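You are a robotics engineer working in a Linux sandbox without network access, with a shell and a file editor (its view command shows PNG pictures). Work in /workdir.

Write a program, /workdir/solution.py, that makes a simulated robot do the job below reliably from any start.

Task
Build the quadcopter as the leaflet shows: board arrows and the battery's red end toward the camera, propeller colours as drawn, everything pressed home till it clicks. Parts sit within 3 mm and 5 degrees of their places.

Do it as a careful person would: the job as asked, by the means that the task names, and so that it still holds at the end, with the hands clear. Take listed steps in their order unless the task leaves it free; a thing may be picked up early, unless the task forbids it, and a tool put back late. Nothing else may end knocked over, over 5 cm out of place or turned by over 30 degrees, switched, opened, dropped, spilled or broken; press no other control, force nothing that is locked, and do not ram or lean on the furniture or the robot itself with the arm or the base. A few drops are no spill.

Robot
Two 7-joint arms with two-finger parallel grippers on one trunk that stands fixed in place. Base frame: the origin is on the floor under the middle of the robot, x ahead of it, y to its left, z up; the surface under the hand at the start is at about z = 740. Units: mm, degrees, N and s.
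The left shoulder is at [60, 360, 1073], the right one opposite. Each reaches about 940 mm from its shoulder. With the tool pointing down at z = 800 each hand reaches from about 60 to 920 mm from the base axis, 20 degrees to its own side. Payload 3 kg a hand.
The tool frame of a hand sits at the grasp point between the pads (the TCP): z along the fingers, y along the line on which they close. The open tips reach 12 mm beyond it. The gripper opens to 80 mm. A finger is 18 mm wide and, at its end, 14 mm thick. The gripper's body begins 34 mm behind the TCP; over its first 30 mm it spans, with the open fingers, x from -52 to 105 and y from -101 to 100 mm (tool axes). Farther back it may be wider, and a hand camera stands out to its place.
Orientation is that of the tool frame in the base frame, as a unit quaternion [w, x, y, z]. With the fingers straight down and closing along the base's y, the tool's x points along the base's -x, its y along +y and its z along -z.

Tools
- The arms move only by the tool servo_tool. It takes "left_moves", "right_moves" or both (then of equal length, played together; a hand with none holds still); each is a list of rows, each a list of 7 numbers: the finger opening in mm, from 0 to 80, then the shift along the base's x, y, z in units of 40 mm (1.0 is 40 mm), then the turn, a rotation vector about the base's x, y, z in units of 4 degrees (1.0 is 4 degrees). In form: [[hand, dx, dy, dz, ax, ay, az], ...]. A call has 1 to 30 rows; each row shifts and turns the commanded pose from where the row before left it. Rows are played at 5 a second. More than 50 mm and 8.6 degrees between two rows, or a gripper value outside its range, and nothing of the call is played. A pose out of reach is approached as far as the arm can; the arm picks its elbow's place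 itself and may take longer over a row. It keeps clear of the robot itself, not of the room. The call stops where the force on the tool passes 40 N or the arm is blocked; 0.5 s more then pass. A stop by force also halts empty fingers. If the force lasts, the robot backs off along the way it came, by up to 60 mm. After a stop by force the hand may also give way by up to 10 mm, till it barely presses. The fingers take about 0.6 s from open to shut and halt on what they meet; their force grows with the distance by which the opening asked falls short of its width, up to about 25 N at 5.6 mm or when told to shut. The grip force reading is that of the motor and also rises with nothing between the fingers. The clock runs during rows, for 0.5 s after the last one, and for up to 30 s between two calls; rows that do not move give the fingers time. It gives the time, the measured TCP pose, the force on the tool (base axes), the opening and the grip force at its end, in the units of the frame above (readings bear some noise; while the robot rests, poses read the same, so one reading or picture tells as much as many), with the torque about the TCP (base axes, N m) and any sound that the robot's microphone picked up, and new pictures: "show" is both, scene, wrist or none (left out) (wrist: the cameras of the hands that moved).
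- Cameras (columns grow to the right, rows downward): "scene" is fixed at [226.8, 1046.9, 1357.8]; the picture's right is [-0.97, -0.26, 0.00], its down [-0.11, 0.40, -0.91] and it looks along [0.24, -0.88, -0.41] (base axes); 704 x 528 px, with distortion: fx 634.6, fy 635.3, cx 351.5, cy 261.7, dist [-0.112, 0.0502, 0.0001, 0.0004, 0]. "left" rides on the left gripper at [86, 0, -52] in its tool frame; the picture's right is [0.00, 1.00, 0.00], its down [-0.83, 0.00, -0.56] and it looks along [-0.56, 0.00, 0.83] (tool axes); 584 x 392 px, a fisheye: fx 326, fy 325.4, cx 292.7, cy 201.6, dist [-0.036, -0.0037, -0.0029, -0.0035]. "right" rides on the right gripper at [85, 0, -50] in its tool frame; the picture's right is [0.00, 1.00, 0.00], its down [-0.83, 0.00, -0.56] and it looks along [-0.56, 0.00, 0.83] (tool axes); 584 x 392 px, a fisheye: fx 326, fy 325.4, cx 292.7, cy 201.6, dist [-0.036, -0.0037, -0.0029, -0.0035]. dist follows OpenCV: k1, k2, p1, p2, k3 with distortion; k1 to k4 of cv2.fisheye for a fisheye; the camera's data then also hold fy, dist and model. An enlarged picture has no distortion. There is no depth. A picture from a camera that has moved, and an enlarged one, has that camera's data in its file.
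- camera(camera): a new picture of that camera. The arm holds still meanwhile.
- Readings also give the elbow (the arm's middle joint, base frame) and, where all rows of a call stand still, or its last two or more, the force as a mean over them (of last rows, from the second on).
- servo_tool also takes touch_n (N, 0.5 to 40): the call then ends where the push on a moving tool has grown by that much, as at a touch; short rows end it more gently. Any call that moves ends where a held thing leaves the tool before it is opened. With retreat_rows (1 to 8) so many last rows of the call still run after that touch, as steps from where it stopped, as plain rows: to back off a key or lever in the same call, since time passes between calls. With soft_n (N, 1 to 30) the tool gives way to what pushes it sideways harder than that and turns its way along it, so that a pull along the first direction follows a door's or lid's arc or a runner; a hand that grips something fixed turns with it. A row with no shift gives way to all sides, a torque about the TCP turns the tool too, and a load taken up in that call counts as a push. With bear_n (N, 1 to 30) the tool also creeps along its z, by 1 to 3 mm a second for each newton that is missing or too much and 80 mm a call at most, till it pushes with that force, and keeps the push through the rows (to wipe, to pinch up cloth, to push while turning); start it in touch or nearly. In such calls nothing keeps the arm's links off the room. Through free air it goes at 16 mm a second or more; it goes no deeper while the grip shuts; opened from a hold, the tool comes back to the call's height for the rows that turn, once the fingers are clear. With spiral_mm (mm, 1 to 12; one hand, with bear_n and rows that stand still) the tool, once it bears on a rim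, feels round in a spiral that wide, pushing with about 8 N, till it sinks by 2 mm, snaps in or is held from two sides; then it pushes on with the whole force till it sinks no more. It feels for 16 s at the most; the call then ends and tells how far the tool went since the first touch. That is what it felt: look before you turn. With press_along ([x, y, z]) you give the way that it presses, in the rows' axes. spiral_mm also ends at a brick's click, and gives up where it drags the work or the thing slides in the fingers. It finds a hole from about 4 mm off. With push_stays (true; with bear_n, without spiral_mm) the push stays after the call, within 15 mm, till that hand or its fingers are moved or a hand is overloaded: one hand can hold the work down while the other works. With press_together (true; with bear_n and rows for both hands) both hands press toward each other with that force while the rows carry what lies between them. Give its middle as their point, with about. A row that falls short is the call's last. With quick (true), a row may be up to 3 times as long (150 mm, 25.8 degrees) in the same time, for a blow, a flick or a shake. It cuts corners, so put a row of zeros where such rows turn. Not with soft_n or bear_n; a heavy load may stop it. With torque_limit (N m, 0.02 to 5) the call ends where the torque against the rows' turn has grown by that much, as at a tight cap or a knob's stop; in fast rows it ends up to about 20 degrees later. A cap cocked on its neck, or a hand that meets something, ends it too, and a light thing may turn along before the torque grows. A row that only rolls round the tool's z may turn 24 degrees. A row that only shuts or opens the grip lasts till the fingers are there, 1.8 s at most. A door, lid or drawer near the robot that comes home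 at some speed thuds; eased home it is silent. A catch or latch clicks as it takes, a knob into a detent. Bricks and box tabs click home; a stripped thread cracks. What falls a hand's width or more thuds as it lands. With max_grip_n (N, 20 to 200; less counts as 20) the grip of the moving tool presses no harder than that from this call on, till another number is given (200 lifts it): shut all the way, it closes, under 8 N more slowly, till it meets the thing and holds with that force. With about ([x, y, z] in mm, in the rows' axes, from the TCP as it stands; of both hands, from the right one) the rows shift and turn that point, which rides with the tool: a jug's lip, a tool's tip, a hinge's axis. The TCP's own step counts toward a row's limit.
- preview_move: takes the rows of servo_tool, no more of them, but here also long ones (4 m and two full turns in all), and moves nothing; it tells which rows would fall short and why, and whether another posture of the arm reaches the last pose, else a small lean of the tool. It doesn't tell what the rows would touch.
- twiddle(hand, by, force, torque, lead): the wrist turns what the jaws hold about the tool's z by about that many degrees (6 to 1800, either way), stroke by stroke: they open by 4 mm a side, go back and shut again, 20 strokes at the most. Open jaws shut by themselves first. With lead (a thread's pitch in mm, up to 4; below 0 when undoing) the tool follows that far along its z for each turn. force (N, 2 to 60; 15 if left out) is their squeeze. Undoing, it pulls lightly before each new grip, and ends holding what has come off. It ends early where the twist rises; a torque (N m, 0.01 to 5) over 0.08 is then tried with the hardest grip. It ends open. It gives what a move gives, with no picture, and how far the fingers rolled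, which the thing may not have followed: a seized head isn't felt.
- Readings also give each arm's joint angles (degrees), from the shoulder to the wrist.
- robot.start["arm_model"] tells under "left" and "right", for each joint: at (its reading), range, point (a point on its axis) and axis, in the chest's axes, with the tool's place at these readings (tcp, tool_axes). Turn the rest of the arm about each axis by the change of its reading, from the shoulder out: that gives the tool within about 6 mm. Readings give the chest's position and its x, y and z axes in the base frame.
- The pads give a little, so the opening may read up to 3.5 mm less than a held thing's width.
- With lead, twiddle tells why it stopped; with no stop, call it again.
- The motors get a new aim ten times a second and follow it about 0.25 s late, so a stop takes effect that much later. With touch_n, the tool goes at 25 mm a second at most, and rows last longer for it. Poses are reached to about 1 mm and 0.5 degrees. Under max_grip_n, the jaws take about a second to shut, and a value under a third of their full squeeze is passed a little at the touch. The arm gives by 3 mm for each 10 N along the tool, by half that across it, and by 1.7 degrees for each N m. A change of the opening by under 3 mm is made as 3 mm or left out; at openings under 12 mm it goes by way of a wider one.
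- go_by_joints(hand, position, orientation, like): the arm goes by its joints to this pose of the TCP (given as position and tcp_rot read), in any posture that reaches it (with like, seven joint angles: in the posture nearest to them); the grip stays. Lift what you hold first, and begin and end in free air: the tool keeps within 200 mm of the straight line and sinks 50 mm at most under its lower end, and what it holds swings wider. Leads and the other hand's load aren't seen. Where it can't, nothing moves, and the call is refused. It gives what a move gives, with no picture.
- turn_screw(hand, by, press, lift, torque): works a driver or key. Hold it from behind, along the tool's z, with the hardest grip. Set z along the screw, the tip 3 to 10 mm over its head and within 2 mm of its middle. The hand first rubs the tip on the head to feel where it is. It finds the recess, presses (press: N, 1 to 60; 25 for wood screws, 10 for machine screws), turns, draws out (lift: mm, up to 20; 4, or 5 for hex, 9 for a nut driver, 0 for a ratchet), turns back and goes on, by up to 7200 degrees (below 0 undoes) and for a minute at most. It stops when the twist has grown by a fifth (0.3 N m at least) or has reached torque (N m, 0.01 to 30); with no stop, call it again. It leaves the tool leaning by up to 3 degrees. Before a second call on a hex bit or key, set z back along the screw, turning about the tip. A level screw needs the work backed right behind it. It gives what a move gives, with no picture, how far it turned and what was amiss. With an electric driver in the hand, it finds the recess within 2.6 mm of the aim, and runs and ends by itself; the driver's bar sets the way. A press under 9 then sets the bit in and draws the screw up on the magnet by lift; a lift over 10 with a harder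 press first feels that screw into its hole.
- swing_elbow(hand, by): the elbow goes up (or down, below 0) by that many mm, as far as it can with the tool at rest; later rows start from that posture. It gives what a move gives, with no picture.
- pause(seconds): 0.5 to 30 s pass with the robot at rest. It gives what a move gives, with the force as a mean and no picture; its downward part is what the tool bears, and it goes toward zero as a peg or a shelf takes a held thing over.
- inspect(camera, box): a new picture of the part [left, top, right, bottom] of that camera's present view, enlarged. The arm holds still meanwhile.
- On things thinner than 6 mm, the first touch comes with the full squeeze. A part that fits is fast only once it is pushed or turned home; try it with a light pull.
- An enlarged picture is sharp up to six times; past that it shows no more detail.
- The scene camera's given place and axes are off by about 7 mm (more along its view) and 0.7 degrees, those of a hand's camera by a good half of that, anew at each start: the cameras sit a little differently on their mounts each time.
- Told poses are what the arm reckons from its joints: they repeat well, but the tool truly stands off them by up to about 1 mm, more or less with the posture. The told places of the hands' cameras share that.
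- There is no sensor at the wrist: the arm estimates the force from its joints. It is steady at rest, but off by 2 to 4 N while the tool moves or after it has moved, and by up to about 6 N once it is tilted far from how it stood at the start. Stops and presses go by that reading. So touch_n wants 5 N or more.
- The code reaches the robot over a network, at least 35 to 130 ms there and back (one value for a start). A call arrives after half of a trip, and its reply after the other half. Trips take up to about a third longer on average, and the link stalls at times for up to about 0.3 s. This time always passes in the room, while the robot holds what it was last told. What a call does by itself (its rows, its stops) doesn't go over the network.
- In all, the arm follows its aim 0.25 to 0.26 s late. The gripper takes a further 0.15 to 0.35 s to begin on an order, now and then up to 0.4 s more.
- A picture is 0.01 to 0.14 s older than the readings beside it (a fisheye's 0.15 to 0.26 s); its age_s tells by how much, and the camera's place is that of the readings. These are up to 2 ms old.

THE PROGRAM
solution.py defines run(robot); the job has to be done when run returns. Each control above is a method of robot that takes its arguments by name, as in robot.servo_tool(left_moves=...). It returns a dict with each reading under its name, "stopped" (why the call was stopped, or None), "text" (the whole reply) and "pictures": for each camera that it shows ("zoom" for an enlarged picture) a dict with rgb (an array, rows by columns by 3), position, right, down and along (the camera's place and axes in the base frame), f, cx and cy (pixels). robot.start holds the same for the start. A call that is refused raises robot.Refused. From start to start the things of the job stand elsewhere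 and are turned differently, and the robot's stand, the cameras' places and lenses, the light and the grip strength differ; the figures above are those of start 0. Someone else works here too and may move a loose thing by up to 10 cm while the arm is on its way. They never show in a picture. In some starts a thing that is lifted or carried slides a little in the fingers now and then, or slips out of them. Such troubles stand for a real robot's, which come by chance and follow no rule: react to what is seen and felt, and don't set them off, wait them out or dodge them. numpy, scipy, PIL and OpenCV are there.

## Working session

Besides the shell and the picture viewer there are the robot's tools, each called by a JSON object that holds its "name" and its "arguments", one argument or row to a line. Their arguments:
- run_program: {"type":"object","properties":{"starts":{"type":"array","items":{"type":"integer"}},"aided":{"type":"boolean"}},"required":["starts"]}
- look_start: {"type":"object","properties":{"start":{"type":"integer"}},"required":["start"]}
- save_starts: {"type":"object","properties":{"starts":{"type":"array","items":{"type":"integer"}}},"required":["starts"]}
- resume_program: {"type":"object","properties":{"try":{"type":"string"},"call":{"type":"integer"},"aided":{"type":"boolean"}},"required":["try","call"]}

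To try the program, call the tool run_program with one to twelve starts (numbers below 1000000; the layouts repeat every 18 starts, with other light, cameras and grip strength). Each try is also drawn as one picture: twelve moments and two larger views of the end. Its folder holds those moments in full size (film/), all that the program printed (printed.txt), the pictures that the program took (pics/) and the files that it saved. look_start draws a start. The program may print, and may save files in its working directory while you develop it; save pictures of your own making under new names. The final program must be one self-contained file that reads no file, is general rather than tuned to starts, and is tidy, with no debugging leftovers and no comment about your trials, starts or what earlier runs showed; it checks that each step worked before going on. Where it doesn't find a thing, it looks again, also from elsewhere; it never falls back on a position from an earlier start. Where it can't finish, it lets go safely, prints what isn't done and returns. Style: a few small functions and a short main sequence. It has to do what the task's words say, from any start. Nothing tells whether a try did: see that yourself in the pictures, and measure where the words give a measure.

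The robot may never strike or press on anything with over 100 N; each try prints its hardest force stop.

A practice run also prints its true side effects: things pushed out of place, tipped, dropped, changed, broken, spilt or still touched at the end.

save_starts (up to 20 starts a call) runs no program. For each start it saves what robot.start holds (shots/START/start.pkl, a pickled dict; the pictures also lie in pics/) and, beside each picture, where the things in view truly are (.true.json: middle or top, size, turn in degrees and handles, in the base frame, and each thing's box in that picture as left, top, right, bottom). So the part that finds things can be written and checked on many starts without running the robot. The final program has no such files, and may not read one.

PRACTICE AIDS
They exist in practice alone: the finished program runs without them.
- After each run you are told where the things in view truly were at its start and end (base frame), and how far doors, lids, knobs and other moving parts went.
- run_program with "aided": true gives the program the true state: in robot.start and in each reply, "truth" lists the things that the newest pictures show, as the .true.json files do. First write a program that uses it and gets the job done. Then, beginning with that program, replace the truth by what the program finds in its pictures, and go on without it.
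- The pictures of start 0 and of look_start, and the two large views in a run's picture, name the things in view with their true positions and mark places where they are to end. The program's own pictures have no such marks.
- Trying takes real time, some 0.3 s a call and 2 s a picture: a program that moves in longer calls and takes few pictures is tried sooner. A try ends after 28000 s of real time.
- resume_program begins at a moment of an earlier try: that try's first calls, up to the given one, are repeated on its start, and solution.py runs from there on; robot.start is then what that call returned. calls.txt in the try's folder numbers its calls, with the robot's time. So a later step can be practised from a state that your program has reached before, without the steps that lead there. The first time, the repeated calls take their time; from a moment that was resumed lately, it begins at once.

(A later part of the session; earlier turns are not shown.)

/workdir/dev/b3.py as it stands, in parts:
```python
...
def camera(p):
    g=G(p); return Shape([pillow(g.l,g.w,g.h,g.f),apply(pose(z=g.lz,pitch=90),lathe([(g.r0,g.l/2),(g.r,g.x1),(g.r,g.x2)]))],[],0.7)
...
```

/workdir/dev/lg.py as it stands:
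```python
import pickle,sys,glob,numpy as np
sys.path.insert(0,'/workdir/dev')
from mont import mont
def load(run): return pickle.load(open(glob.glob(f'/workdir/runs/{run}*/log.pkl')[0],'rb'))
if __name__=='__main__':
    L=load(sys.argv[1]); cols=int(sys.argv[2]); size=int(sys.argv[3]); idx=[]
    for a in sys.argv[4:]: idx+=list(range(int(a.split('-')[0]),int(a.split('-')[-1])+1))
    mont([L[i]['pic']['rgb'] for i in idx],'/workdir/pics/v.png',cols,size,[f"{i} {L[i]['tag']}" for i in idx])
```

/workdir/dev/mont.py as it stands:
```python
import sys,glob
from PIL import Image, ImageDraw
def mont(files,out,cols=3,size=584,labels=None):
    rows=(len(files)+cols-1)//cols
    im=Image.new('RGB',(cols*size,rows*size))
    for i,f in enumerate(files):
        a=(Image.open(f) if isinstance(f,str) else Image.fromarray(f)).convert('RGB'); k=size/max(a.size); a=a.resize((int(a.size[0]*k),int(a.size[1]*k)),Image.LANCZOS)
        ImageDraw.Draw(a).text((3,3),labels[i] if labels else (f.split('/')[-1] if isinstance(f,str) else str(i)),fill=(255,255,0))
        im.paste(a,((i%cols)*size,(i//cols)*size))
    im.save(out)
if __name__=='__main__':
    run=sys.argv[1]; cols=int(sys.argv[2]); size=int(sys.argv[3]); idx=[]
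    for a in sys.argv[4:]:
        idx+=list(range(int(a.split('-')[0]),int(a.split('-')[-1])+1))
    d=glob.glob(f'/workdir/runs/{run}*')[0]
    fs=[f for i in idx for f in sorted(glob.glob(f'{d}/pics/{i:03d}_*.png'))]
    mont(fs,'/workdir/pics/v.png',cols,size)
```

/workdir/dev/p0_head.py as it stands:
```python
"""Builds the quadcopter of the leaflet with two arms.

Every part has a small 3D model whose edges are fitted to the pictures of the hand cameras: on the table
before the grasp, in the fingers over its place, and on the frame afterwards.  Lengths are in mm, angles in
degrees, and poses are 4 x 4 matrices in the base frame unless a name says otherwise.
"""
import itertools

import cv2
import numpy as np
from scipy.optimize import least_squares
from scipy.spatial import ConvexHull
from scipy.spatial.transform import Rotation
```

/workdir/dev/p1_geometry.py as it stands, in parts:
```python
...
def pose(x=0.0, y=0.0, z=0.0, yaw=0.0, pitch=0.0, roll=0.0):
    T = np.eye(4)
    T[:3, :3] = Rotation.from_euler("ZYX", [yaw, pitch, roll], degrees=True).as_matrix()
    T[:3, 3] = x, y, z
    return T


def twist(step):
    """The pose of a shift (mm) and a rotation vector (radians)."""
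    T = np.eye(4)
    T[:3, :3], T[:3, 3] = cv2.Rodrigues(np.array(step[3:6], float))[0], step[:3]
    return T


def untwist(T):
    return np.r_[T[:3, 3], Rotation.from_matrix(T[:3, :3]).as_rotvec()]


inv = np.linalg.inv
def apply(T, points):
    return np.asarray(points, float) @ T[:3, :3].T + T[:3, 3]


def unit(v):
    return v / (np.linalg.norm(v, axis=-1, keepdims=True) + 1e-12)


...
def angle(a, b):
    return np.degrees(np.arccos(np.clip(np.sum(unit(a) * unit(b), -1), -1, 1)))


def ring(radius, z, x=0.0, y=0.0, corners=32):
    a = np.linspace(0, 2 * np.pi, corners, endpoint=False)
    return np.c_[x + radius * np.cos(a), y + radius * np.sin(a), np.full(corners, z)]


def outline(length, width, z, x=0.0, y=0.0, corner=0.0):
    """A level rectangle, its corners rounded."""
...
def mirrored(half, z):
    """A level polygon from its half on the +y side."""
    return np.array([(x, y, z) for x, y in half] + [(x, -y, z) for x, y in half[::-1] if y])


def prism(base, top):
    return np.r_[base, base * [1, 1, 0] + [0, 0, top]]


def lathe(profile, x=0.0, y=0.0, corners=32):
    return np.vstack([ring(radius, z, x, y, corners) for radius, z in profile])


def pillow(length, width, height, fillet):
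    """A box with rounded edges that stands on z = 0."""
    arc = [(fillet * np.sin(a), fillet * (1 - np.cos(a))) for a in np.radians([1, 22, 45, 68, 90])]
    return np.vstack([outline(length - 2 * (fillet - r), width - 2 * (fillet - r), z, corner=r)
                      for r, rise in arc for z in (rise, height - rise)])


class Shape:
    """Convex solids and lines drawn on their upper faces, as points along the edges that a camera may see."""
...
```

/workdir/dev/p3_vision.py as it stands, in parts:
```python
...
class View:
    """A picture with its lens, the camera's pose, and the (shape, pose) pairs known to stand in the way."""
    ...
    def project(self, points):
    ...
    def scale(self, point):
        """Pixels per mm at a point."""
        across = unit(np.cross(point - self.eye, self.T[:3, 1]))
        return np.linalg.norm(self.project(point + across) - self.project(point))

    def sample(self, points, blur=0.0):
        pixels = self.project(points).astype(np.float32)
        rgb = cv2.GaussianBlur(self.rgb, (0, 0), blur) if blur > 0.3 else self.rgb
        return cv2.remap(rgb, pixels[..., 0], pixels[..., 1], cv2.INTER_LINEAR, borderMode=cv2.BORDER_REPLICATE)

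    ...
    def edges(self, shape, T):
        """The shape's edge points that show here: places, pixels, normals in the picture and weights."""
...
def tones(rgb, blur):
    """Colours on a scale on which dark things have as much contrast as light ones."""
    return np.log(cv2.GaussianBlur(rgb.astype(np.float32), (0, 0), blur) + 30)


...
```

{"name": "run_program", "arguments": {
  "starts": [7],
  "aided": true
}}

```text
start 7: the program ran to its end; ended at 34 s after 44 calls; force stops 0; side effects: none; picture: runs/005_start7/film.png
truly, at the start (base frame, mm): quadcopter frame middle [611.0, 116.0, 760.0], turned 167.0 degrees; green motor board middle [452.0, -18.0, 745.0], turned 57.0 degrees; purple flight board middle [416.0, -89.0, 745.0], turned 112.0 degrees; black camera middle [804.0, -101.0, 751.0], turned 58.0 degrees; yellow flight battery middle [523.0, 303.0, 750.0], turned 169.0 degrees; red canopy middle [598.0, -303.0, 755.0], turned -21.0 degrees; white aerial middle [775.0, 187.0, 747.0], turned -11.0 degrees; quadcopter motor middle [398.0, 117.0, 754.0], turned 39.0 degrees; quadcopter motor middle [391.0, 278.0, 754.0], turned 152.0 degrees; quadcopter motor middle [525.0, -331.0, 754.0], turned -64.0 degrees; quadcopter motor middle [447.0, 283.0, 754.0], turned -134.0 degrees; orange propeller middle [525.0, -104.0, 768.0], turned -85.0 degrees; orange propeller middle [631.0, 375.0, 768.0], turned -108.0 degrees; blue propeller middle [580.0, -103.0, 768.0], turned -86.0 degrees; blue propeller middle [684.0, 363.0, 768.0], turned -105.0 degrees; short peg board middle [553.0, -103.0, 755.0], turned -89.0 degrees
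truly, at the end (base frame, mm): quadcopter frame middle [611.0, 116.0, 760.0], turned 167.0 degrees; green motor board middle [452.0, -18.0, 745.0], turned 57.0 degrees; purple flight board middle [416.0, -89.0, 745.0], turned 112.0 degrees; black camera middle [804.0, -101.0, 751.0], turned 58.0 degrees; yellow flight battery middle [523.0, 303.0, 750.0], turned 169.0 degrees; red canopy middle [598.0, -303.0, 755.0], turned -21.0 degrees; white aerial middle [775.0, 187.0, 747.0], turned -11.0 degrees; quadcopter motor middle [398.0, 117.0, 754.0], turned 39.0 degrees; quadcopter motor middle [391.0, 278.0, 754.0], turned 152.0 degrees; quadcopter motor middle [525.0, -331.0, 754.0], turned -64.0 degrees; quadcopter motor middle [447.0, 283.0, 754.0], turned -134.0 degrees; orange propeller middle [525.0, -104.0, 768.0], turned -85.0 degrees; orange propeller middle [631.0, 375.0, 768.0], turned -108.0 degrees; blue propeller middle [580.0, -103.0, 768.0], turned -86.0 degrees; blue propeller middle [684.0, 363.0, 768.0], turned -105.0 degrees; short peg board middle [553.0, -103.0, 755.0], turned -89.0 degrees
[0, 0, 0] 1 [ 0.4 -0.2  0.3] 3.4 [0.7, -0.5, 0.1] [0.0, 0.0, 1.0, 0.0]
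[0, 0, 0] 1 [ 0.4 -0.2  0.3] 4.2 [0.6, -0.5, 0.1] [0.0, 0.0, 1.0, 0.0]
[0, 0, 0] 1 [ 0.4 -0.2  0.3] 5.0 [0.6, -0.4, 0.2] [0.0, 0.0, 1.0, 0.0]
[0.2, 0, 0] 1 [ 0.4 -0.2  0.3] 5.8 [0.7, -0.4, 0.1] [0.0, 0.0, 1.0, 0.0]
[0.2, 0, 0] 1 [ 0.4 -0.2  0.3] 6.6 [0.6, -0.5, 0.2] [0.0, 0.0, 1.0, 0.0]
[0.2, 0, 0] 1 [ 1.1 -0.4  0.2] 7.4 [0.4, -0.4, -0.4] [0.0, 0.0, 1.0, 0.0]
[0.2, 0, 0] 1 [ 0.8 -0.1  0.4] 8.2 [0.3, -0.2, -0.2] [0.0, 0.0, 1.0, 0.0]
[0.2, 0, 0] 1 [ 0.8 -0.1  0.4] 9.0 [0.3, -0.2, -0.2] [0.0, 0.0, 1.0, 0.0]
[0.2, 0, 0] 1 [2.  0.  0.3] 9.8 [0.8, -0.3, -0.5] [0.0, 0.0, 1.0, 0.0]
[0, 0.5, 0] 1 [1.9 1.1 0.4] 10.6 [1.2, -0.8, -0.7] [0.0, 0.0, 1.0, 0.0]
[0, 0.5, 0] 1 [1.9 1.1 0.3] 11.4 [1.2, -0.8, -0.7] [0.0, 0.0, 1.0, 0.0]
[0, 0.5, 0] 1 [1.7 2.1 0.7] 12.2 [1.4, -0.9, -0.9] [0.0, 0.0, 1.0, 0.0]
[0, 0.5, 0] 1 [1.7 2.1 0.6] 13.0 [1.4, -0.9, -0.7] [0.0, 0.0, 1.0, 0.0]
[0, 0, -0.3] 1 [1.7 2.1 0.7] 13.8 [1.5, -0.9, -0.7] [0.0, 0.0, 1.0, 0.0]
[0, 0, -0.3] 1 [1.7 2.1 0.7] 14.6 [1.4, -1.0, -0.7] [0.0, 0.0, 1.0, 0.0]
[0, 0, -0.3] 1 [ 1.8  2.  -0.7] 15.4 [1.0, -0.6, -0.6] [0.0, 0.0, 1.0, 0.0]
[0, 0, -0.3] 1 [ 1.8  2.  -0.5] 16.2 [1.0, -0.6, -0.5] [0.0, 0.0, 1.0, 0.0]
[0, 0, 0] 5 [ 1.8  2.  -0.5] 17.8 [1.1, -0.6, -0.6] [0.0, 0.0, 1.0, 0.0]
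[10, 0, 0] 1 [11.4  1.9 -0.4] 18.6 [-0.2, -0.7, -1.1] [0.0, 0.0, 1.0, 0.0]
[0, 0, 0] 3 [11.4  2.  -0.4] 19.8 [-0.2, -0.7, -1.1] [0.0, 0.0, 1.0, 0.0]
[-10, 0, 0] 1 [ 1.7  2.  -0.6] 20.6 [0.1, -0.2, -0.6] [0.0, 0.0, 1.0, 0.0]
[0, 0, 0] 3 [ 1.8  2.  -0.6] 21.8 [0.0, -0.2, -0.5] [0.0, 0.0, 1.0, 0.0]
[840, -360, 760] 0 every row is in reach
[850, -360, 760] 0 every row is in reach
[860, -360, 760] 0 every row is in reach
[870, -360, 760] 0 right hand would fall short: row 1 (row 1: the arm is stretched; short by 13.0 mm and 0.0 degrees; no clear posture reaches the last pose from here; it does with the tool turned by [0.0, -30.0, 0.0] degrees about the base axes)
[900, -360, 760] -20 every row is in reach
[920, -360, 760] -20 every row is in reach
[940, -360, 760] -40 every row is in reach
[950, -360, 760] -50 every row is in reach
[280, -300, 760] 0 every row is in reach
[330, -300, 760] -20 every row is in reach
dict_keys(['stopped', 'text', 'every row is in reach', 'truth', 'pictures'])
0.0 23.0
```

```bash
cd /workdir; head -c 3500 runs/005*/printed.txt; python3 dev/lg.py 005 3 584 0-5
```

```text
[0, 0, 0] 1 [ 0.4 -0.2  0.3] 3.4 [0.7, -0.5, 0.1] [0.0, 0.0, 1.0, 0.0]
[0, 0, 0] 1 [ 0.4 -0.2  0.3] 4.2 [0.6, -0.5, 0.1] [0.0, 0.0, 1.0, 0.0]
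[0, 0, 0] 1 [ 0.4 -0.2  0.3] 5.0 [0.6, -0.4, 0.2] [0.0, 0.0, 1.0, 0.0]
[0.2, 0, 0] 1 [ 0.4 -0.2  0.3] 5.8 [0.7, -0.4, 0.1] [0.0, 0.0, 1.0, 0.0]
[0.2, 0, 0] 1 [ 0.4 -0.2  0.3] 6.6 [0.6, -0.5, 0.2] [0.0, 0.0, 1.0, 0.0]
[0.2, 0, 0] 1 [ 1.1 -0.4  0.2] 7.4 [0.4, -0.4, -0.4] [0.0, 0.0, 1.0, 0.0]
[0.2, 0, 0] 1 [ 0.8 -0.1  0.4] 8.2 [0.3, -0.2, -0.2] [0.0, 0.0, 1.0, 0.0]
[0.2, 0, 0] 1 [ 0.8 -0.1  0.4] 9.0 [0.3, -0.2, -0.2] [0.0, 0.0, 1.0, 0.0]
[0.2, 0, 0] 1 [2.  0.  0.3] 9.8 [0.8, -0.3, -0.5] [0.0, 0.0, 1.0, 0.0]
[0, 0.5, 0] 1 [1.9 1.1 0.4] 10.6 [1.2, -0.8, -0.7] [0.0, 0.0, 1.0, 0.0]
[0, 0.5, 0] 1 [1.9 1.1 0.3] 11.4 [1.2, -0.8, -0.7] [0.0, 0.0, 1.0, 0.0]
[0, 0.5, 0] 1 [1.7 2.1 0.7] 12.2 [1.4, -0.9, -0.9] [0.0, 0.0, 1.0, 0.0]
[0, 0.5, 0] 1 [1.7 2.1 0.6] 13.0 [1.4, -0.9, -0.7] [0.0, 0.0, 1.0, 0.0]
[0, 0, -0.3] 1 [1.7 2.1 0.7] 13.8 [1.5, -0.9, -0.7] [0.0, 0.0, 1.0, 0.0]
[0, 0, -0.3] 1 [1.7 2.1 0.7] 14.6 [1.4, -1.0, -0.7] [0.0, 0.0, 1.0, 0.0]
[0, 0, -0.3] 1 [ 1.8  2.  -0.7] 15.4 [1.0, -0.6, -0.6] [0.0, 0.0, 1.0, 0.0]
[0, 0, -0.3] 1 [ 1.8  2.  -0.5] 16.2 [1.0, -0.6, -0.5] [0.0, 0.0, 1.0, 0.0]
[0, 0, 0] 5 [ 1.8  2.  -0.5] 17.8 [1.1, -0.6, -0.6] [0.0, 0.0, 1.0, 0.0]
[10, 0, 0] 1 [11.4  1.9 -0.4] 18.6 [-0.2, -0.7, -1.1] [0.0, 0.0, 1.0, 0.0]
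[0, 0, 0] 3 [11.4  2.  -0.4] 19.8 [-0.2, -0.7, -1.1] [0.0, 0.0, 1.0, 0.0]
[-10, 0, 0] 1 [ 1.7  2.  -0.6] 20.6 [0.1, -0.2, -0.6] [0.0, 0.0, 1.0, 0.0]
[0, 0, 0] 3 [ 1.8  2.  -0.6] 21.8 [0.0, -0.2, -0.5] [0.0, 0.0, 1.0, 0.0]
[840, -360, 760] 0 every row is in reach
[850, -360, 760] 0 every row is in reach
[860, -360, 760] 0 every row is in reach
[870, -360, 760] 0 right hand would fall short: row 1 (row 1: the arm is stretched; short by 13.0 mm and 0.0 degrees; no clear posture reaches the last pose from here; it does with the tool turned by [0.0, -30.0, 0.0] degrees about the base axes)
[900, -360, 760] -20 every row is in reach
[920, -360, 760] -20 every row is in reach
[940, -360, 760] -40 every row is in reach
[950, -360, 760] -50 every row is in reach
[280, -300, 760] 0 every row is in reach
[330, -300, 760] -20 every row is in reach
dict_keys(['stopped', 'text', 'every row is in reach', 'truth', 'pictures'])
0.0 23.0
```

View /workdir/pics/v.png

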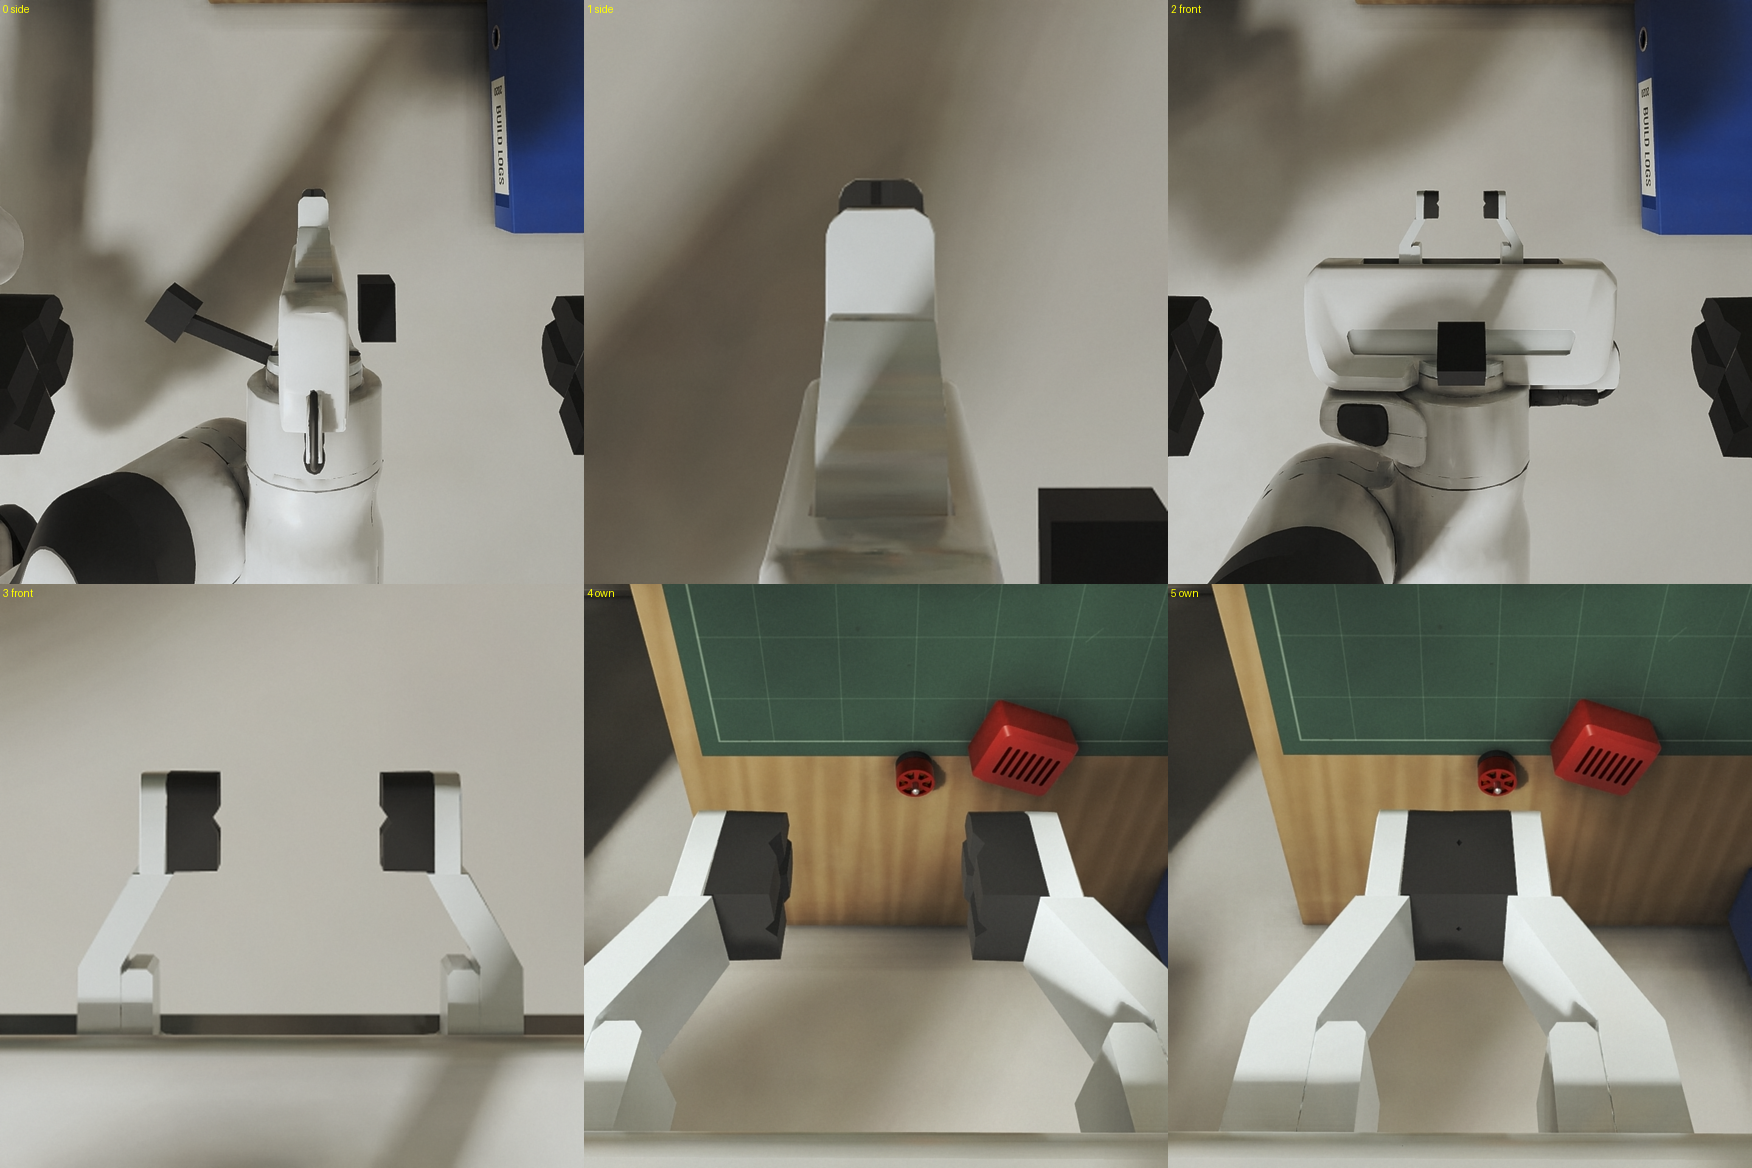

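```bash
cd /workdir/dev; cat > p2_models.py <<'E'

# ---------------------------------------------------------------- the kit (x forward, z up from the underside)

TABLE = 740.0
DECK = 16.0
CUPS = [(75, 82), (75, -82), (-75, -82), (-75, 82)]
CORNERS = list(itertools.product((-15.25, 15.25), repeat=2))


def frame_shape():
    solids = [prism(mirrored([(88, 13), (60, 27), (-6, 27), (-80, 18), (-100, 8)], 10), DECK),
              prism(outline(75.9, 31.9, DECK, -39.5, corner=1.5), 22),
              prism(outline(21.7, 24.7, DECK, 76, corner=1.5), 21), prism(ring(7, DECK, -91), 26)]
    lines = [outline(72.3, 28.3, 22, -39.5), outline(18.15, 21.15, 21, 76), ring(4.2, 26, -91)]
    for x, y in CUPS:
        strut = apply(pose(x, y, yaw=np.degrees(np.arctan2(y, x))), prism(outline(59, 13.1, 10, -45.5), DECK))
        solids += [prism(ring(17.1, 10, x, y), 22), strut]
        lines.append(ring(15, 22, x, y))
    solids += [lathe([(1.5, DECK), (1.5, 39.5), (0.5, 41)], 30 + x, y, 12) for x, y in CORNERS]
    for side in (1, -1):
        solids += [prism(outline(27.7, 1.7, DECK, 30, side * 21.6), 18.6),
                   prism(outline(2.8, 27.7, DECK, 30 + side * 24.05), 18.6)]
    return Shape(solids, lines, 2.0)


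def board_shape():
    solids = [prism(outline(38, 38, 4.2, corner=3.7), 5.8), prism(outline(15, 15, 5.8), 8.3)]
    solids += [prism(outline(18, 5.8, 1, y=y), 9) for y in (16.1, -16.1)]
    solids += [prism(ring(3.7, 0, x, y, 24), 10) for x, y in CORNERS]
    arrow = mirrored([(7, 0), (0, 6.4), (0, 2.1), (-7, 2.1)], 8.3)
    return Shape(solids, [ring(1.7, 10, x, y, 16) for x, y in CORNERS] + [arrow], 0.8)


def camera_shape():
    lens = apply(pose(z=14, pitch=90), lathe([(5.4, 8), (6.5, 12.2), (6.5, 19.3)]))
    return Shape([pillow(16.1, 19, 22.1, 1), lens], [], 0.6)


def battery_shape():
    return Shape([pillow(70, 26.1, 21, 1.9)], [np.array([[23.7, -11, 21], [23.7, 11, 21]])], 0.8)


def canopy_shape():
    shell = np.r_[prism(outline(57, 51, 0, corner=4), 27), outline(50, 44, 31, corner=4.3)]
    return Shape([shell], [outline(3, 26, 31, 6 * k, corner=1.45) for k in range(-3, 4)], 0.8)


def motor_shape():
    return Shape([prism(ring(14, 0), 7), prism(ring(14, 7), 20), lathe([(2.5, 20), (2.5, 28), (1.5, 29)], corners=16)],
                 [], 0.6)


def aerial_shape():
    return Shape([lathe([(2.4, 0), (3, 1), (3, 8)]), prism(ring(5.1, 8), 16.1), prism(ring(2.2, 16.1), 50),
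                  lathe([(5, 50), (9.05, 54), (9.05, 68.1), (7, 70.2)])], [], 0.6)


def propeller_shape(hand):
    radii, chords, pitches = [8, 14, 20, 26, 32, 38, 44, 51], [4, 7, 9, 9.7, 9.3, 8, 5.5, 1.7], [35, 28, 23, 19, 16, 14, 13, 12]
    edge = np.c_[radii, chords * np.cos(np.radians(pitches)), hand * np.array(chords) * np.sin(np.radians(pitches))]
    blade = np.r_[edge, edge[::-1] * [1, -1, -1]] + [0, 0, 4.5]
    return Shape([prism(ring(7.55, 0), 9)], [ring(2.6, 9, corners=16), blade, blade * [-1, -1, 1]], 0.7)


def pad_shape(opening):
    return Shape([prism(outline(18, 14, -12, y=side * (opening / 2 + 7)), 6) for side in (1, -1)]
                 + [np.r_[outline(19, 8, 6, y=side * (opening / 2 + 12)), outline(22, 27, 23, y=side * (opening / 2 + 13)),
                          outline(22, 27, 36, y=side * (opening / 2 + 13))] for side in (1, -1)], step=50)


FRAME = frame_shape()

E
cat >> p3_vision.py <<'E'

def edge_field(view, centre, size, detail):
    """A small undistorted view aimed at a point, and the direction of the edges in it (as doubled angles)."""
    half, distance = int(size * detail) + 4, np.linalg.norm(centre - view.eye)
    along = unit(centre - view.eye)
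    right = unit(np.cross(view.T[:3, 1], along))
    T = np.eye(4)
    T[:3] = np.c_[right, np.cross(along, right), along, view.eye]
    grid = np.stack(np.meshgrid(*[np.arange(-half, half + 1) / detail] * 2), -1)
    rgb = view.sample(centre + grid @ T[:3, :2].T, blur=0.4 * view.scale(centre) / detail)
    image = tones(rgb, 0.8)
    dx, dy = (cv2.Sobel(image, cv2.CV_32F, *order) / 8 for order in ((1, 0), (0, 1)))
    xx, yy, xy = (np.sum(product, 2) for product in (dx * dx, dy * dy, dx * dy))
    field = np.dstack([xx - yy, 2 * xy]) / (xx + yy + 0.08 ** 2)[..., None]
    return View(rgb, dict(f=detail * distance, cx=half, cy=half), T), field.astype(np.float32)


def search(view, shape, guesses, reach, detail=2.0, level=True):
    """Slides each guessed pose by up to reach mm (level, or else across the line of sight) to where its edges
    match the picture best.  Gives (score, pose) pairs, the best first."""
    centres = np.array([apply(T, shape.middle) for T in guesses])
    centre = centres.mean(0)
    size = 1.15 * shape.radius + np.linalg.norm(centres - centre, axis=1).max() + reach
    aimed, field = edge_field(view, centre, size, detail)
    margin, found = int(np.ceil(reach * detail)), []
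    for T, middle in zip(guesses, centres):
        points, pixels, normals, weights = view.edges(shape, T)
        if len(points) < 10:
            continue
        cells = np.clip(np.round(aimed.project(points)).astype(int) - margin, 0, len(field) - 2 * margin - 1)
        turn = np.arctan2(*(aimed.T[:3, 0] @ view.T[:3, :2])[::-1])
        doubled = 2 * (np.arctan2(normals[:, 1], normals[:, 0]) - turn)
        template = np.zeros((len(field) - 2 * margin,) * 2 + (2,), np.float32)
        np.add.at(template, (cells[:, 1], cells[:, 0]), weights[:, None] * np.c_[np.cos(doubled), np.sin(doubled)])
        _, score, _, best = cv2.minMaxLoc(cv2.matchTemplate(field, template, cv2.TM_CCORR))
        ray = middle + aimed.T[:3, :2] @ (np.array(best) - margin) / detail - view.eye
        spot = view.eye + (ray * (middle[2] - view.eye[2]) / ray[2] if level else ray)
        found.append((score / weights.sum(), pose(*(spot - middle)) @ T))
    return sorted(found, key=lambda match: -match[0])

E
cat > p4_arm.py <<'E'

# ---------------------------------------------------------------- the arms

TOOL = pose(pitch=180)    # A hand's pose is that of its TCP with z up the fingers and x away from the camera.


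def camera_pose(picture):
    T = np.eye(4)
    T[:3, :3] = Rotation.from_matrix(np.c_[picture["right"], picture["down"], picture["along"]]).as_matrix()
    T[:3, 3] = picture["position"]
    return T


class Arm:
    """One arm: where it is, where it was told to be, what it can reach, and its camera."""

    def __init__(self, robot, side):
        self.robot, self.side, self.sign = robot, side, 1 if side == "left" else -1
        joints = np.array(robot.start["arm_model"][side]["point"])
        self.shoulder = joints[0] + robot.start["chest position"]
        self.upper, self.fore, self.offset = np.linalg.norm(joints[[3, 4, 6]] - joints[[0, 3, 5]], axis=1) * [1, 1, 0] + [0, 0, 88]
        self.read(robot.start)
        self.aim, self.opening = self.T, 80.0
        self.lens = {key: value for key, value in robot.start["pictures"][side].items() if key != "rgb"}
        self.mount = inv(self.T) @ camera_pose(self.lens)
        self.correction = np.eye(4)

    def read(self, reply):
        w, x, y, z = reply[self.side + "_tcp_rot"]
        self.T = pose(*reply[self.side + "_position"]) @ twist([0, 0, 0, *Rotation.from_quat([x, y, z, w]).as_rotvec()]) @ TOOL
        self.width, self.force = reply[self.side + "_grip_width"], np.array(reply[self.side + "_wrist_force"])

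    def posture(self, T):
        """With the elbow up: the reach to spare, the wrist's bend and roll, and the places of wrist and elbow."""
        up = T[:3, 2]
        knuckle = T[:3, 3] + 207 * up
        forearm = unit((knuckle - self.shoulder) * [1, 1, 0])
        for _ in range(5):
            out = unit(forearm - up * (forearm @ up))
            wrist = knuckle - self.offset * out
            span = np.linalg.norm(wrist - self.shoulder)
            ahead = (wrist - self.shoulder) / span
            over = unit([0, 0, 1] - ahead * ahead[2])
            dip = np.arccos(np.clip((self.fore ** 2 + span ** 2 - self.upper ** 2) / (2 * self.fore * span), -1, 1))
            forearm = ahead * np.cos(dip + 0.211) - over * np.sin(dip + 0.211)
        elbow = wrist - self.fore * (ahead * np.cos(dip) - over * np.sin(dip))
        bend = angle(forearm, -up) * np.sign(out[:2] @ ahead[:2])
        roll = self.sign * np.degrees(np.arctan2(np.cross(out, T[:3, 0]) @ up, out @ T[:3, 0]))
        return self.upper + self.fore - span, bend, (roll + 225) % 360 - 225, wrist, elbow

    def ease(self, T):
        """How far the pose is inside the arm's limits (mm or degrees); below 0 it is out of bounds."""
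        spare, bend, roll, _, _ = self.posture(T)
        return min(spare - 2, 480 - spare, bend - 12, 150 - bend, 110 - roll, roll + 200)

    def coordinates(self, T):
        """x, y, z, yaw, pitch and roll, the yaw counted the way round that the wrist can go."""
        yaw, pitch, roll = Rotation.from_matrix(T[:3, :3]).as_euler("ZYX", degrees=True)
        _, _, turn, wrist, _ = self.posture(T)
        near = np.degrees(np.arctan2(*(wrist - self.shoulder)[1::-1])) + self.sign * turn
        return np.array([*T[:3, 3], near + (yaw - near + 180) % 360 - 180, pitch, roll])

    def between(self, a, b, stride, turn=7.0):
        a, b = self.coordinates(a), self.coordinates(b)
        count = int(max(np.linalg.norm((b - a)[:3]) / stride, np.abs(b - a)[3:].sum() / turn)) + 1
        return [pose(*(a + (b - a) * k / count)) for k in range(1, count + 1)]

    def move(self, *goals, stride=40.0, opening=None, rest=0, **limits):
        """Goes through the poses in straight lines.  Gives the last reply."""
        self.opening = self.opening if opening is None else float(np.clip(opening, 0, 80))
        path = [self.aim]
        for goal in goals:
            path += self.between(path[-1], goal, stride)
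        path += [path[-1]] * rest
        rows = [[self.opening, *((b[:3, 3] - a[:3, 3]) / 40).tolist(), *(np.degrees(untwist(b @ inv(a))[3:]) / 4).tolist()]
                for a, b in zip(path, path[1:])]
        for first in range(0, len(rows), 30):
            reply = self.robot.servo_tool(**{self.side + "_moves": rows[first:first + 30]}, **limits)
            self.read(reply)
            self.aim = path[min(first + 30, len(rows))]
            miss = untwist(inv(self.aim) @ self.T)
            if reply["stopped"] or np.linalg.norm(miss[:3]) > 4:
                self.aim = self.T
                break
            if goals and not limits:
                self.aim = self.aim @ twist(0.25 * miss)
        return reply

    def grip(self, opening):
        return self.move(opening=opening, rest=1)

    def view(self, blockers=()):
        """The camera's view as it stands, without a picture."""
        return View(np.zeros((392, 584, 3), np.uint8), self.lens, self.T @ self.mount @ self.correction, blockers)

    def picture(self, points=None, blockers=()):
        """A new picture; with points, enlarged to show just them."""
        if points is None:
            picture = self.robot.camera(camera=self.side)["pictures"][self.side]
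        else:
            pixels = np.clip(self.view().project(points), 0, [584, 392])
            middle = np.clip((pixels.min(0) + pixels.max(0)) / 2, 35, [549, 357])
            half = np.maximum(np.ptp(pixels, axis=0) / 2, 35)
            box = np.r_[np.maximum(middle - half, 0), np.minimum(middle + half, [584, 392])]
            picture = self.robot.inspect(camera=self.side, box=[int(v) for v in box])["pictures"]["zoom"]
        told = camera_pose(picture)
        self.T = told @ inv(self.mount)
        return View(picture["rgb"], picture, told @ self.correction, [(pad_shape(self.width), self.T), *blockers])

    def facing(self, point, yaw, pitch, distance):
        """The pose from which the camera looks straight at a point."""
        T = pose(yaw=yaw, pitch=pitch)
        return pose(*(point - apply(T @ self.mount, [0, 0, distance]))) @ T

E
cat > devlog.py <<'E'

# ---- development logging
import pickle as _pk, time as _time
np.set_printoptions(precision=2, suppress=True, linewidth=170)
LOG=[]
def desc(T): return np.r_[T[:3,3],Rotation.from_matrix(T[:3,:3]).as_euler('ZYX',degrees=True)]
class Spy:
    def __init__(s,r): s._r=r; s.start=r.start; s.Refused=r.Refused; s.n=0; s.truth={}; s.clock=0; s.note(r.start)
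    def note(s,rep):
        if rep.get('truth'): s.truth=rep['truth']
        s.clock=rep.get('clock',s.clock)
    def __getattr__(s,name):
        f=getattr(s._r,name)
        def g(**k):
            rep=f(**k); s.n+=1; s.note(rep)
            for p in rep.get('pictures',{}).values(): p['call']=s.n
            return rep
        return g
def keep(tag,view,**k):
    LOG.append(dict(tag=tag,png=cv2.imencode('.png',view.rgb)[1],lens={a:b for a,b in view.lens.items() if a!='rgb'},T=view.T,**k))
def savelog(): _pk.dump(LOG,open('log.pkl','wb'))
E
cat > e4.py <<'E'
def ball(c,r): return np.asarray(c)+r*np.array([[1,0,0],[-1,0,0],[0,1,0],[0,-1,0],[0,0,1],[0,0,-1],[.7,.7,0],[.7,-.7,0],[-.7,.7,0],[-.7,-.7,0]])
def run(robot):
    robot=Spy(robot); arms=[Arm(robot,'left'),Arm(robot,'right')]
    truth={}
    def note():
        for t in robot.truth: truth[(t['name'],tuple(t['centre']))]=t
    note()
    home=lambda a: pose(330,a.sign*370,1150,0)
    for a in arms: a.move(pose(*a.T[:2,3],1120),home(a))
    for a in arms:
        for x,y in [(390,290),(620,290),(620,70),(390,70)]:
            a.move(pose(x+40,a.sign*y-(40 if a.sign<0 else 0),1080,0,22),rest=1); v=a.picture(); note(); keep('survey',v,side=a.side,hand=a.T,truth=robot.truth)
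            if y==290 or x==620:
              for t in list(robot.truth):
                c=np.array(t['centre']); px=v.project(c)
                if 'peg' not in t['name'] and (c[0]>600)==(x>600) and c[1]*a.sign>0 and y==290 and 'frame' not in t['name']:
                    keep('far '+t['name'],a.picture(ball(c,max(t['size'])/2+18)),side=a.side,hand=a.T,true=t)
        f=[t for t in truth.values() if 'frame' in t['name']][0]; F=pose(*f['centre'][:2],740,f['yaw'])@pose(4)
        rad=np.degrees(np.arctan2(*(F[:3,3]-a.shoulder)[1::-1]))
        for yaw,pitch in [(0,15),(70,0),(-10,-15),(-85,0)]:
            T=a.facing(F[:3,3]+[0,0,16],rad+a.sign*yaw,pitch,250); print(a.side,yaw,pitch,np.array(a.posture(T)[:3]),a.ease(T))
            r=a.move(T,rest=1); print('   ',r['stopped'],r[a.side+'_joint angles'],desc(a.T)-desc(T))
            keep('calib',a.picture(apply(F,FRAME.corners*1.15)),side=a.side,hand=a.T,true=f)
        a.move(home(a))
    LOG.append(dict(tag='truth',truth=list(truth.values()),mounts={a.side:a.mount for a in arms}))
    savelog()
E
cat p0_head.py p1_geometry.py p2_models.py p3_vision.py p4_arm.py devlog.py e4.py > ../solution.py; python3 ../solution.py
```

```text
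(no output)
```

{"name": "run_program", "arguments": {
  "starts": [7],
  "aided": true
}}

```text
start 7: the program ran to its end; ended at 61 s after 52 calls; force stops 0; side effects: none; picture: runs/006_start7/film.png
truly, at the start (base frame, mm): quadcopter frame middle [611.0, 116.0, 760.0], turned 167.0 degrees; green motor board middle [452.0, -18.0, 745.0], turned 57.0 degrees; purple flight board middle [416.0, -89.0, 745.0], turned 112.0 degrees; black camera middle [804.0, -101.0, 751.0], turned 58.0 degrees; yellow flight battery middle [523.0, 303.0, 750.0], turned 169.0 degrees; red canopy middle [598.0, -303.0, 755.0], turned -21.0 degrees; white aerial middle [775.0, 187.0, 747.0], turned -11.0 degrees; quadcopter motor middle [398.0, 117.0, 754.0], turned 39.0 degrees; quadcopter motor middle [391.0, 278.0, 754.0], turned 152.0 degrees; quadcopter motor middle [525.0, -331.0, 754.0], turned -64.0 degrees; quadcopter motor middle [447.0, 283.0, 754.0], turned -134.0 degrees; orange propeller middle [525.0, -104.0, 768.0], turned -85.0 degrees; orange propeller middle [631.0, 375.0, 768.0], turned -108.0 degrees; blue propeller middle [580.0, -103.0, 768.0], turned -86.0 degrees; blue propeller middle [684.0, 363.0, 768.0], turned -105.0 degrees; short peg board middle [553.0, -103.0, 755.0], turned -89.0 degrees
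truly, at the end (base frame, mm): quadcopter frame middle [611.0, 116.0, 760.0], turned 167.0 degrees; green motor board middle [452.0, -18.0, 745.0], turned 57.0 degrees; purple flight board middle [416.0, -89.0, 745.0], turned 112.0 degrees; black camera middle [804.0, -101.0, 751.0], turned 58.0 degrees; yellow flight battery middle [523.0, 303.0, 750.0], turned 169.0 degrees; red canopy middle [598.0, -303.0, 755.0], turned -21.0 degrees; white aerial middle [775.0, 187.0, 747.0], turned -11.0 degrees; quadcopter motor middle [398.0, 117.0, 754.0], turned 39.0 degrees; quadcopter motor middle [391.0, 278.0, 754.0], turned 152.0 degrees; quadcopter motor middle [525.0, -331.0, 754.0], turned -64.0 degrees; quadcopter motor middle [447.0, 283.0, 754.0], turned -134.0 degrees; orange propeller middle [525.0, -104.0, 768.0], turned -85.0 degrees; orange propeller middle [631.0, 375.0, 768.0], turned -108.0 degrees; blue propeller middle [580.0, -103.0, 768.0], turned -86.0 degrees; blue propeller middle [684.0, 363.0, 768.0], turned -105.0 degrees
left 0 15 [159.94  65.12  -0.03] 53.115066044892956
    None [15.6, 25.3, 9.1, 104.9, -3.9, 65.4, 2.4] [-0.1   0.72 -0.83 -0.18  0.24 -0.2 ]
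left 70 0 [223.33  41.96  74.97] 29.961573477664935
    None [28.4, 18.0, 0.6, 120.2, -0.7, 41.8, 75.6] [-0.29 -0.   -0.37  0.01 -0.36 -0.03]
left -10 -15 [347.24  12.59 -22.39] 0.5904023894393866
    None [7.6, 8.3, 14.5, 145.3, 5.6, 12.3, -17.7] [-0.1  -1.08 -1.27 -0.04  0.06 -0.12]
left -85 0 [208.77  43.14 -90.16] 31.143988763114244
    None [-0.8, 21.4, 20.3, 116.7, -10.7, 43.7, -82.9] [-0.62 -0.19 -1.17 -0.    0.07 -0.09]
right 0 15 [33.44 82.75 -0.01] 31.436086876876402
    None [37.1, 50.5, 6.7, 61.9, -5.1, 83.0, 2.1] [-0.66 -0.07 -0.67  0.13  0.13 -0.08]
right 70 0 [96.77 54.9  74.08] 35.917030745528905
    None [48.6, 38.2, -4.2, 87.2, 3.1, 54.5, 72.5] [ 0.65  0.74 -1.03 -0.05 -0.08  0.14]
right -10 -15 [221.1   22.13 -18.24] 10.130327558553464
    None [26.0, 24.6, 13.2, 119.7, -5.2, 21.6, -9.1] [ 0.17 -0.1  -1.54 -0.17 -0.27 -0.01]
right -85 0 [ 82.58  56.87 -89.25] 44.87256899023878
    None [18.5, 43.8, 24.5, 81.6, -19.8, 59.0, -78.8] [ 0.29  0.56 -1.03 -0.08  0.21  0.15]
```

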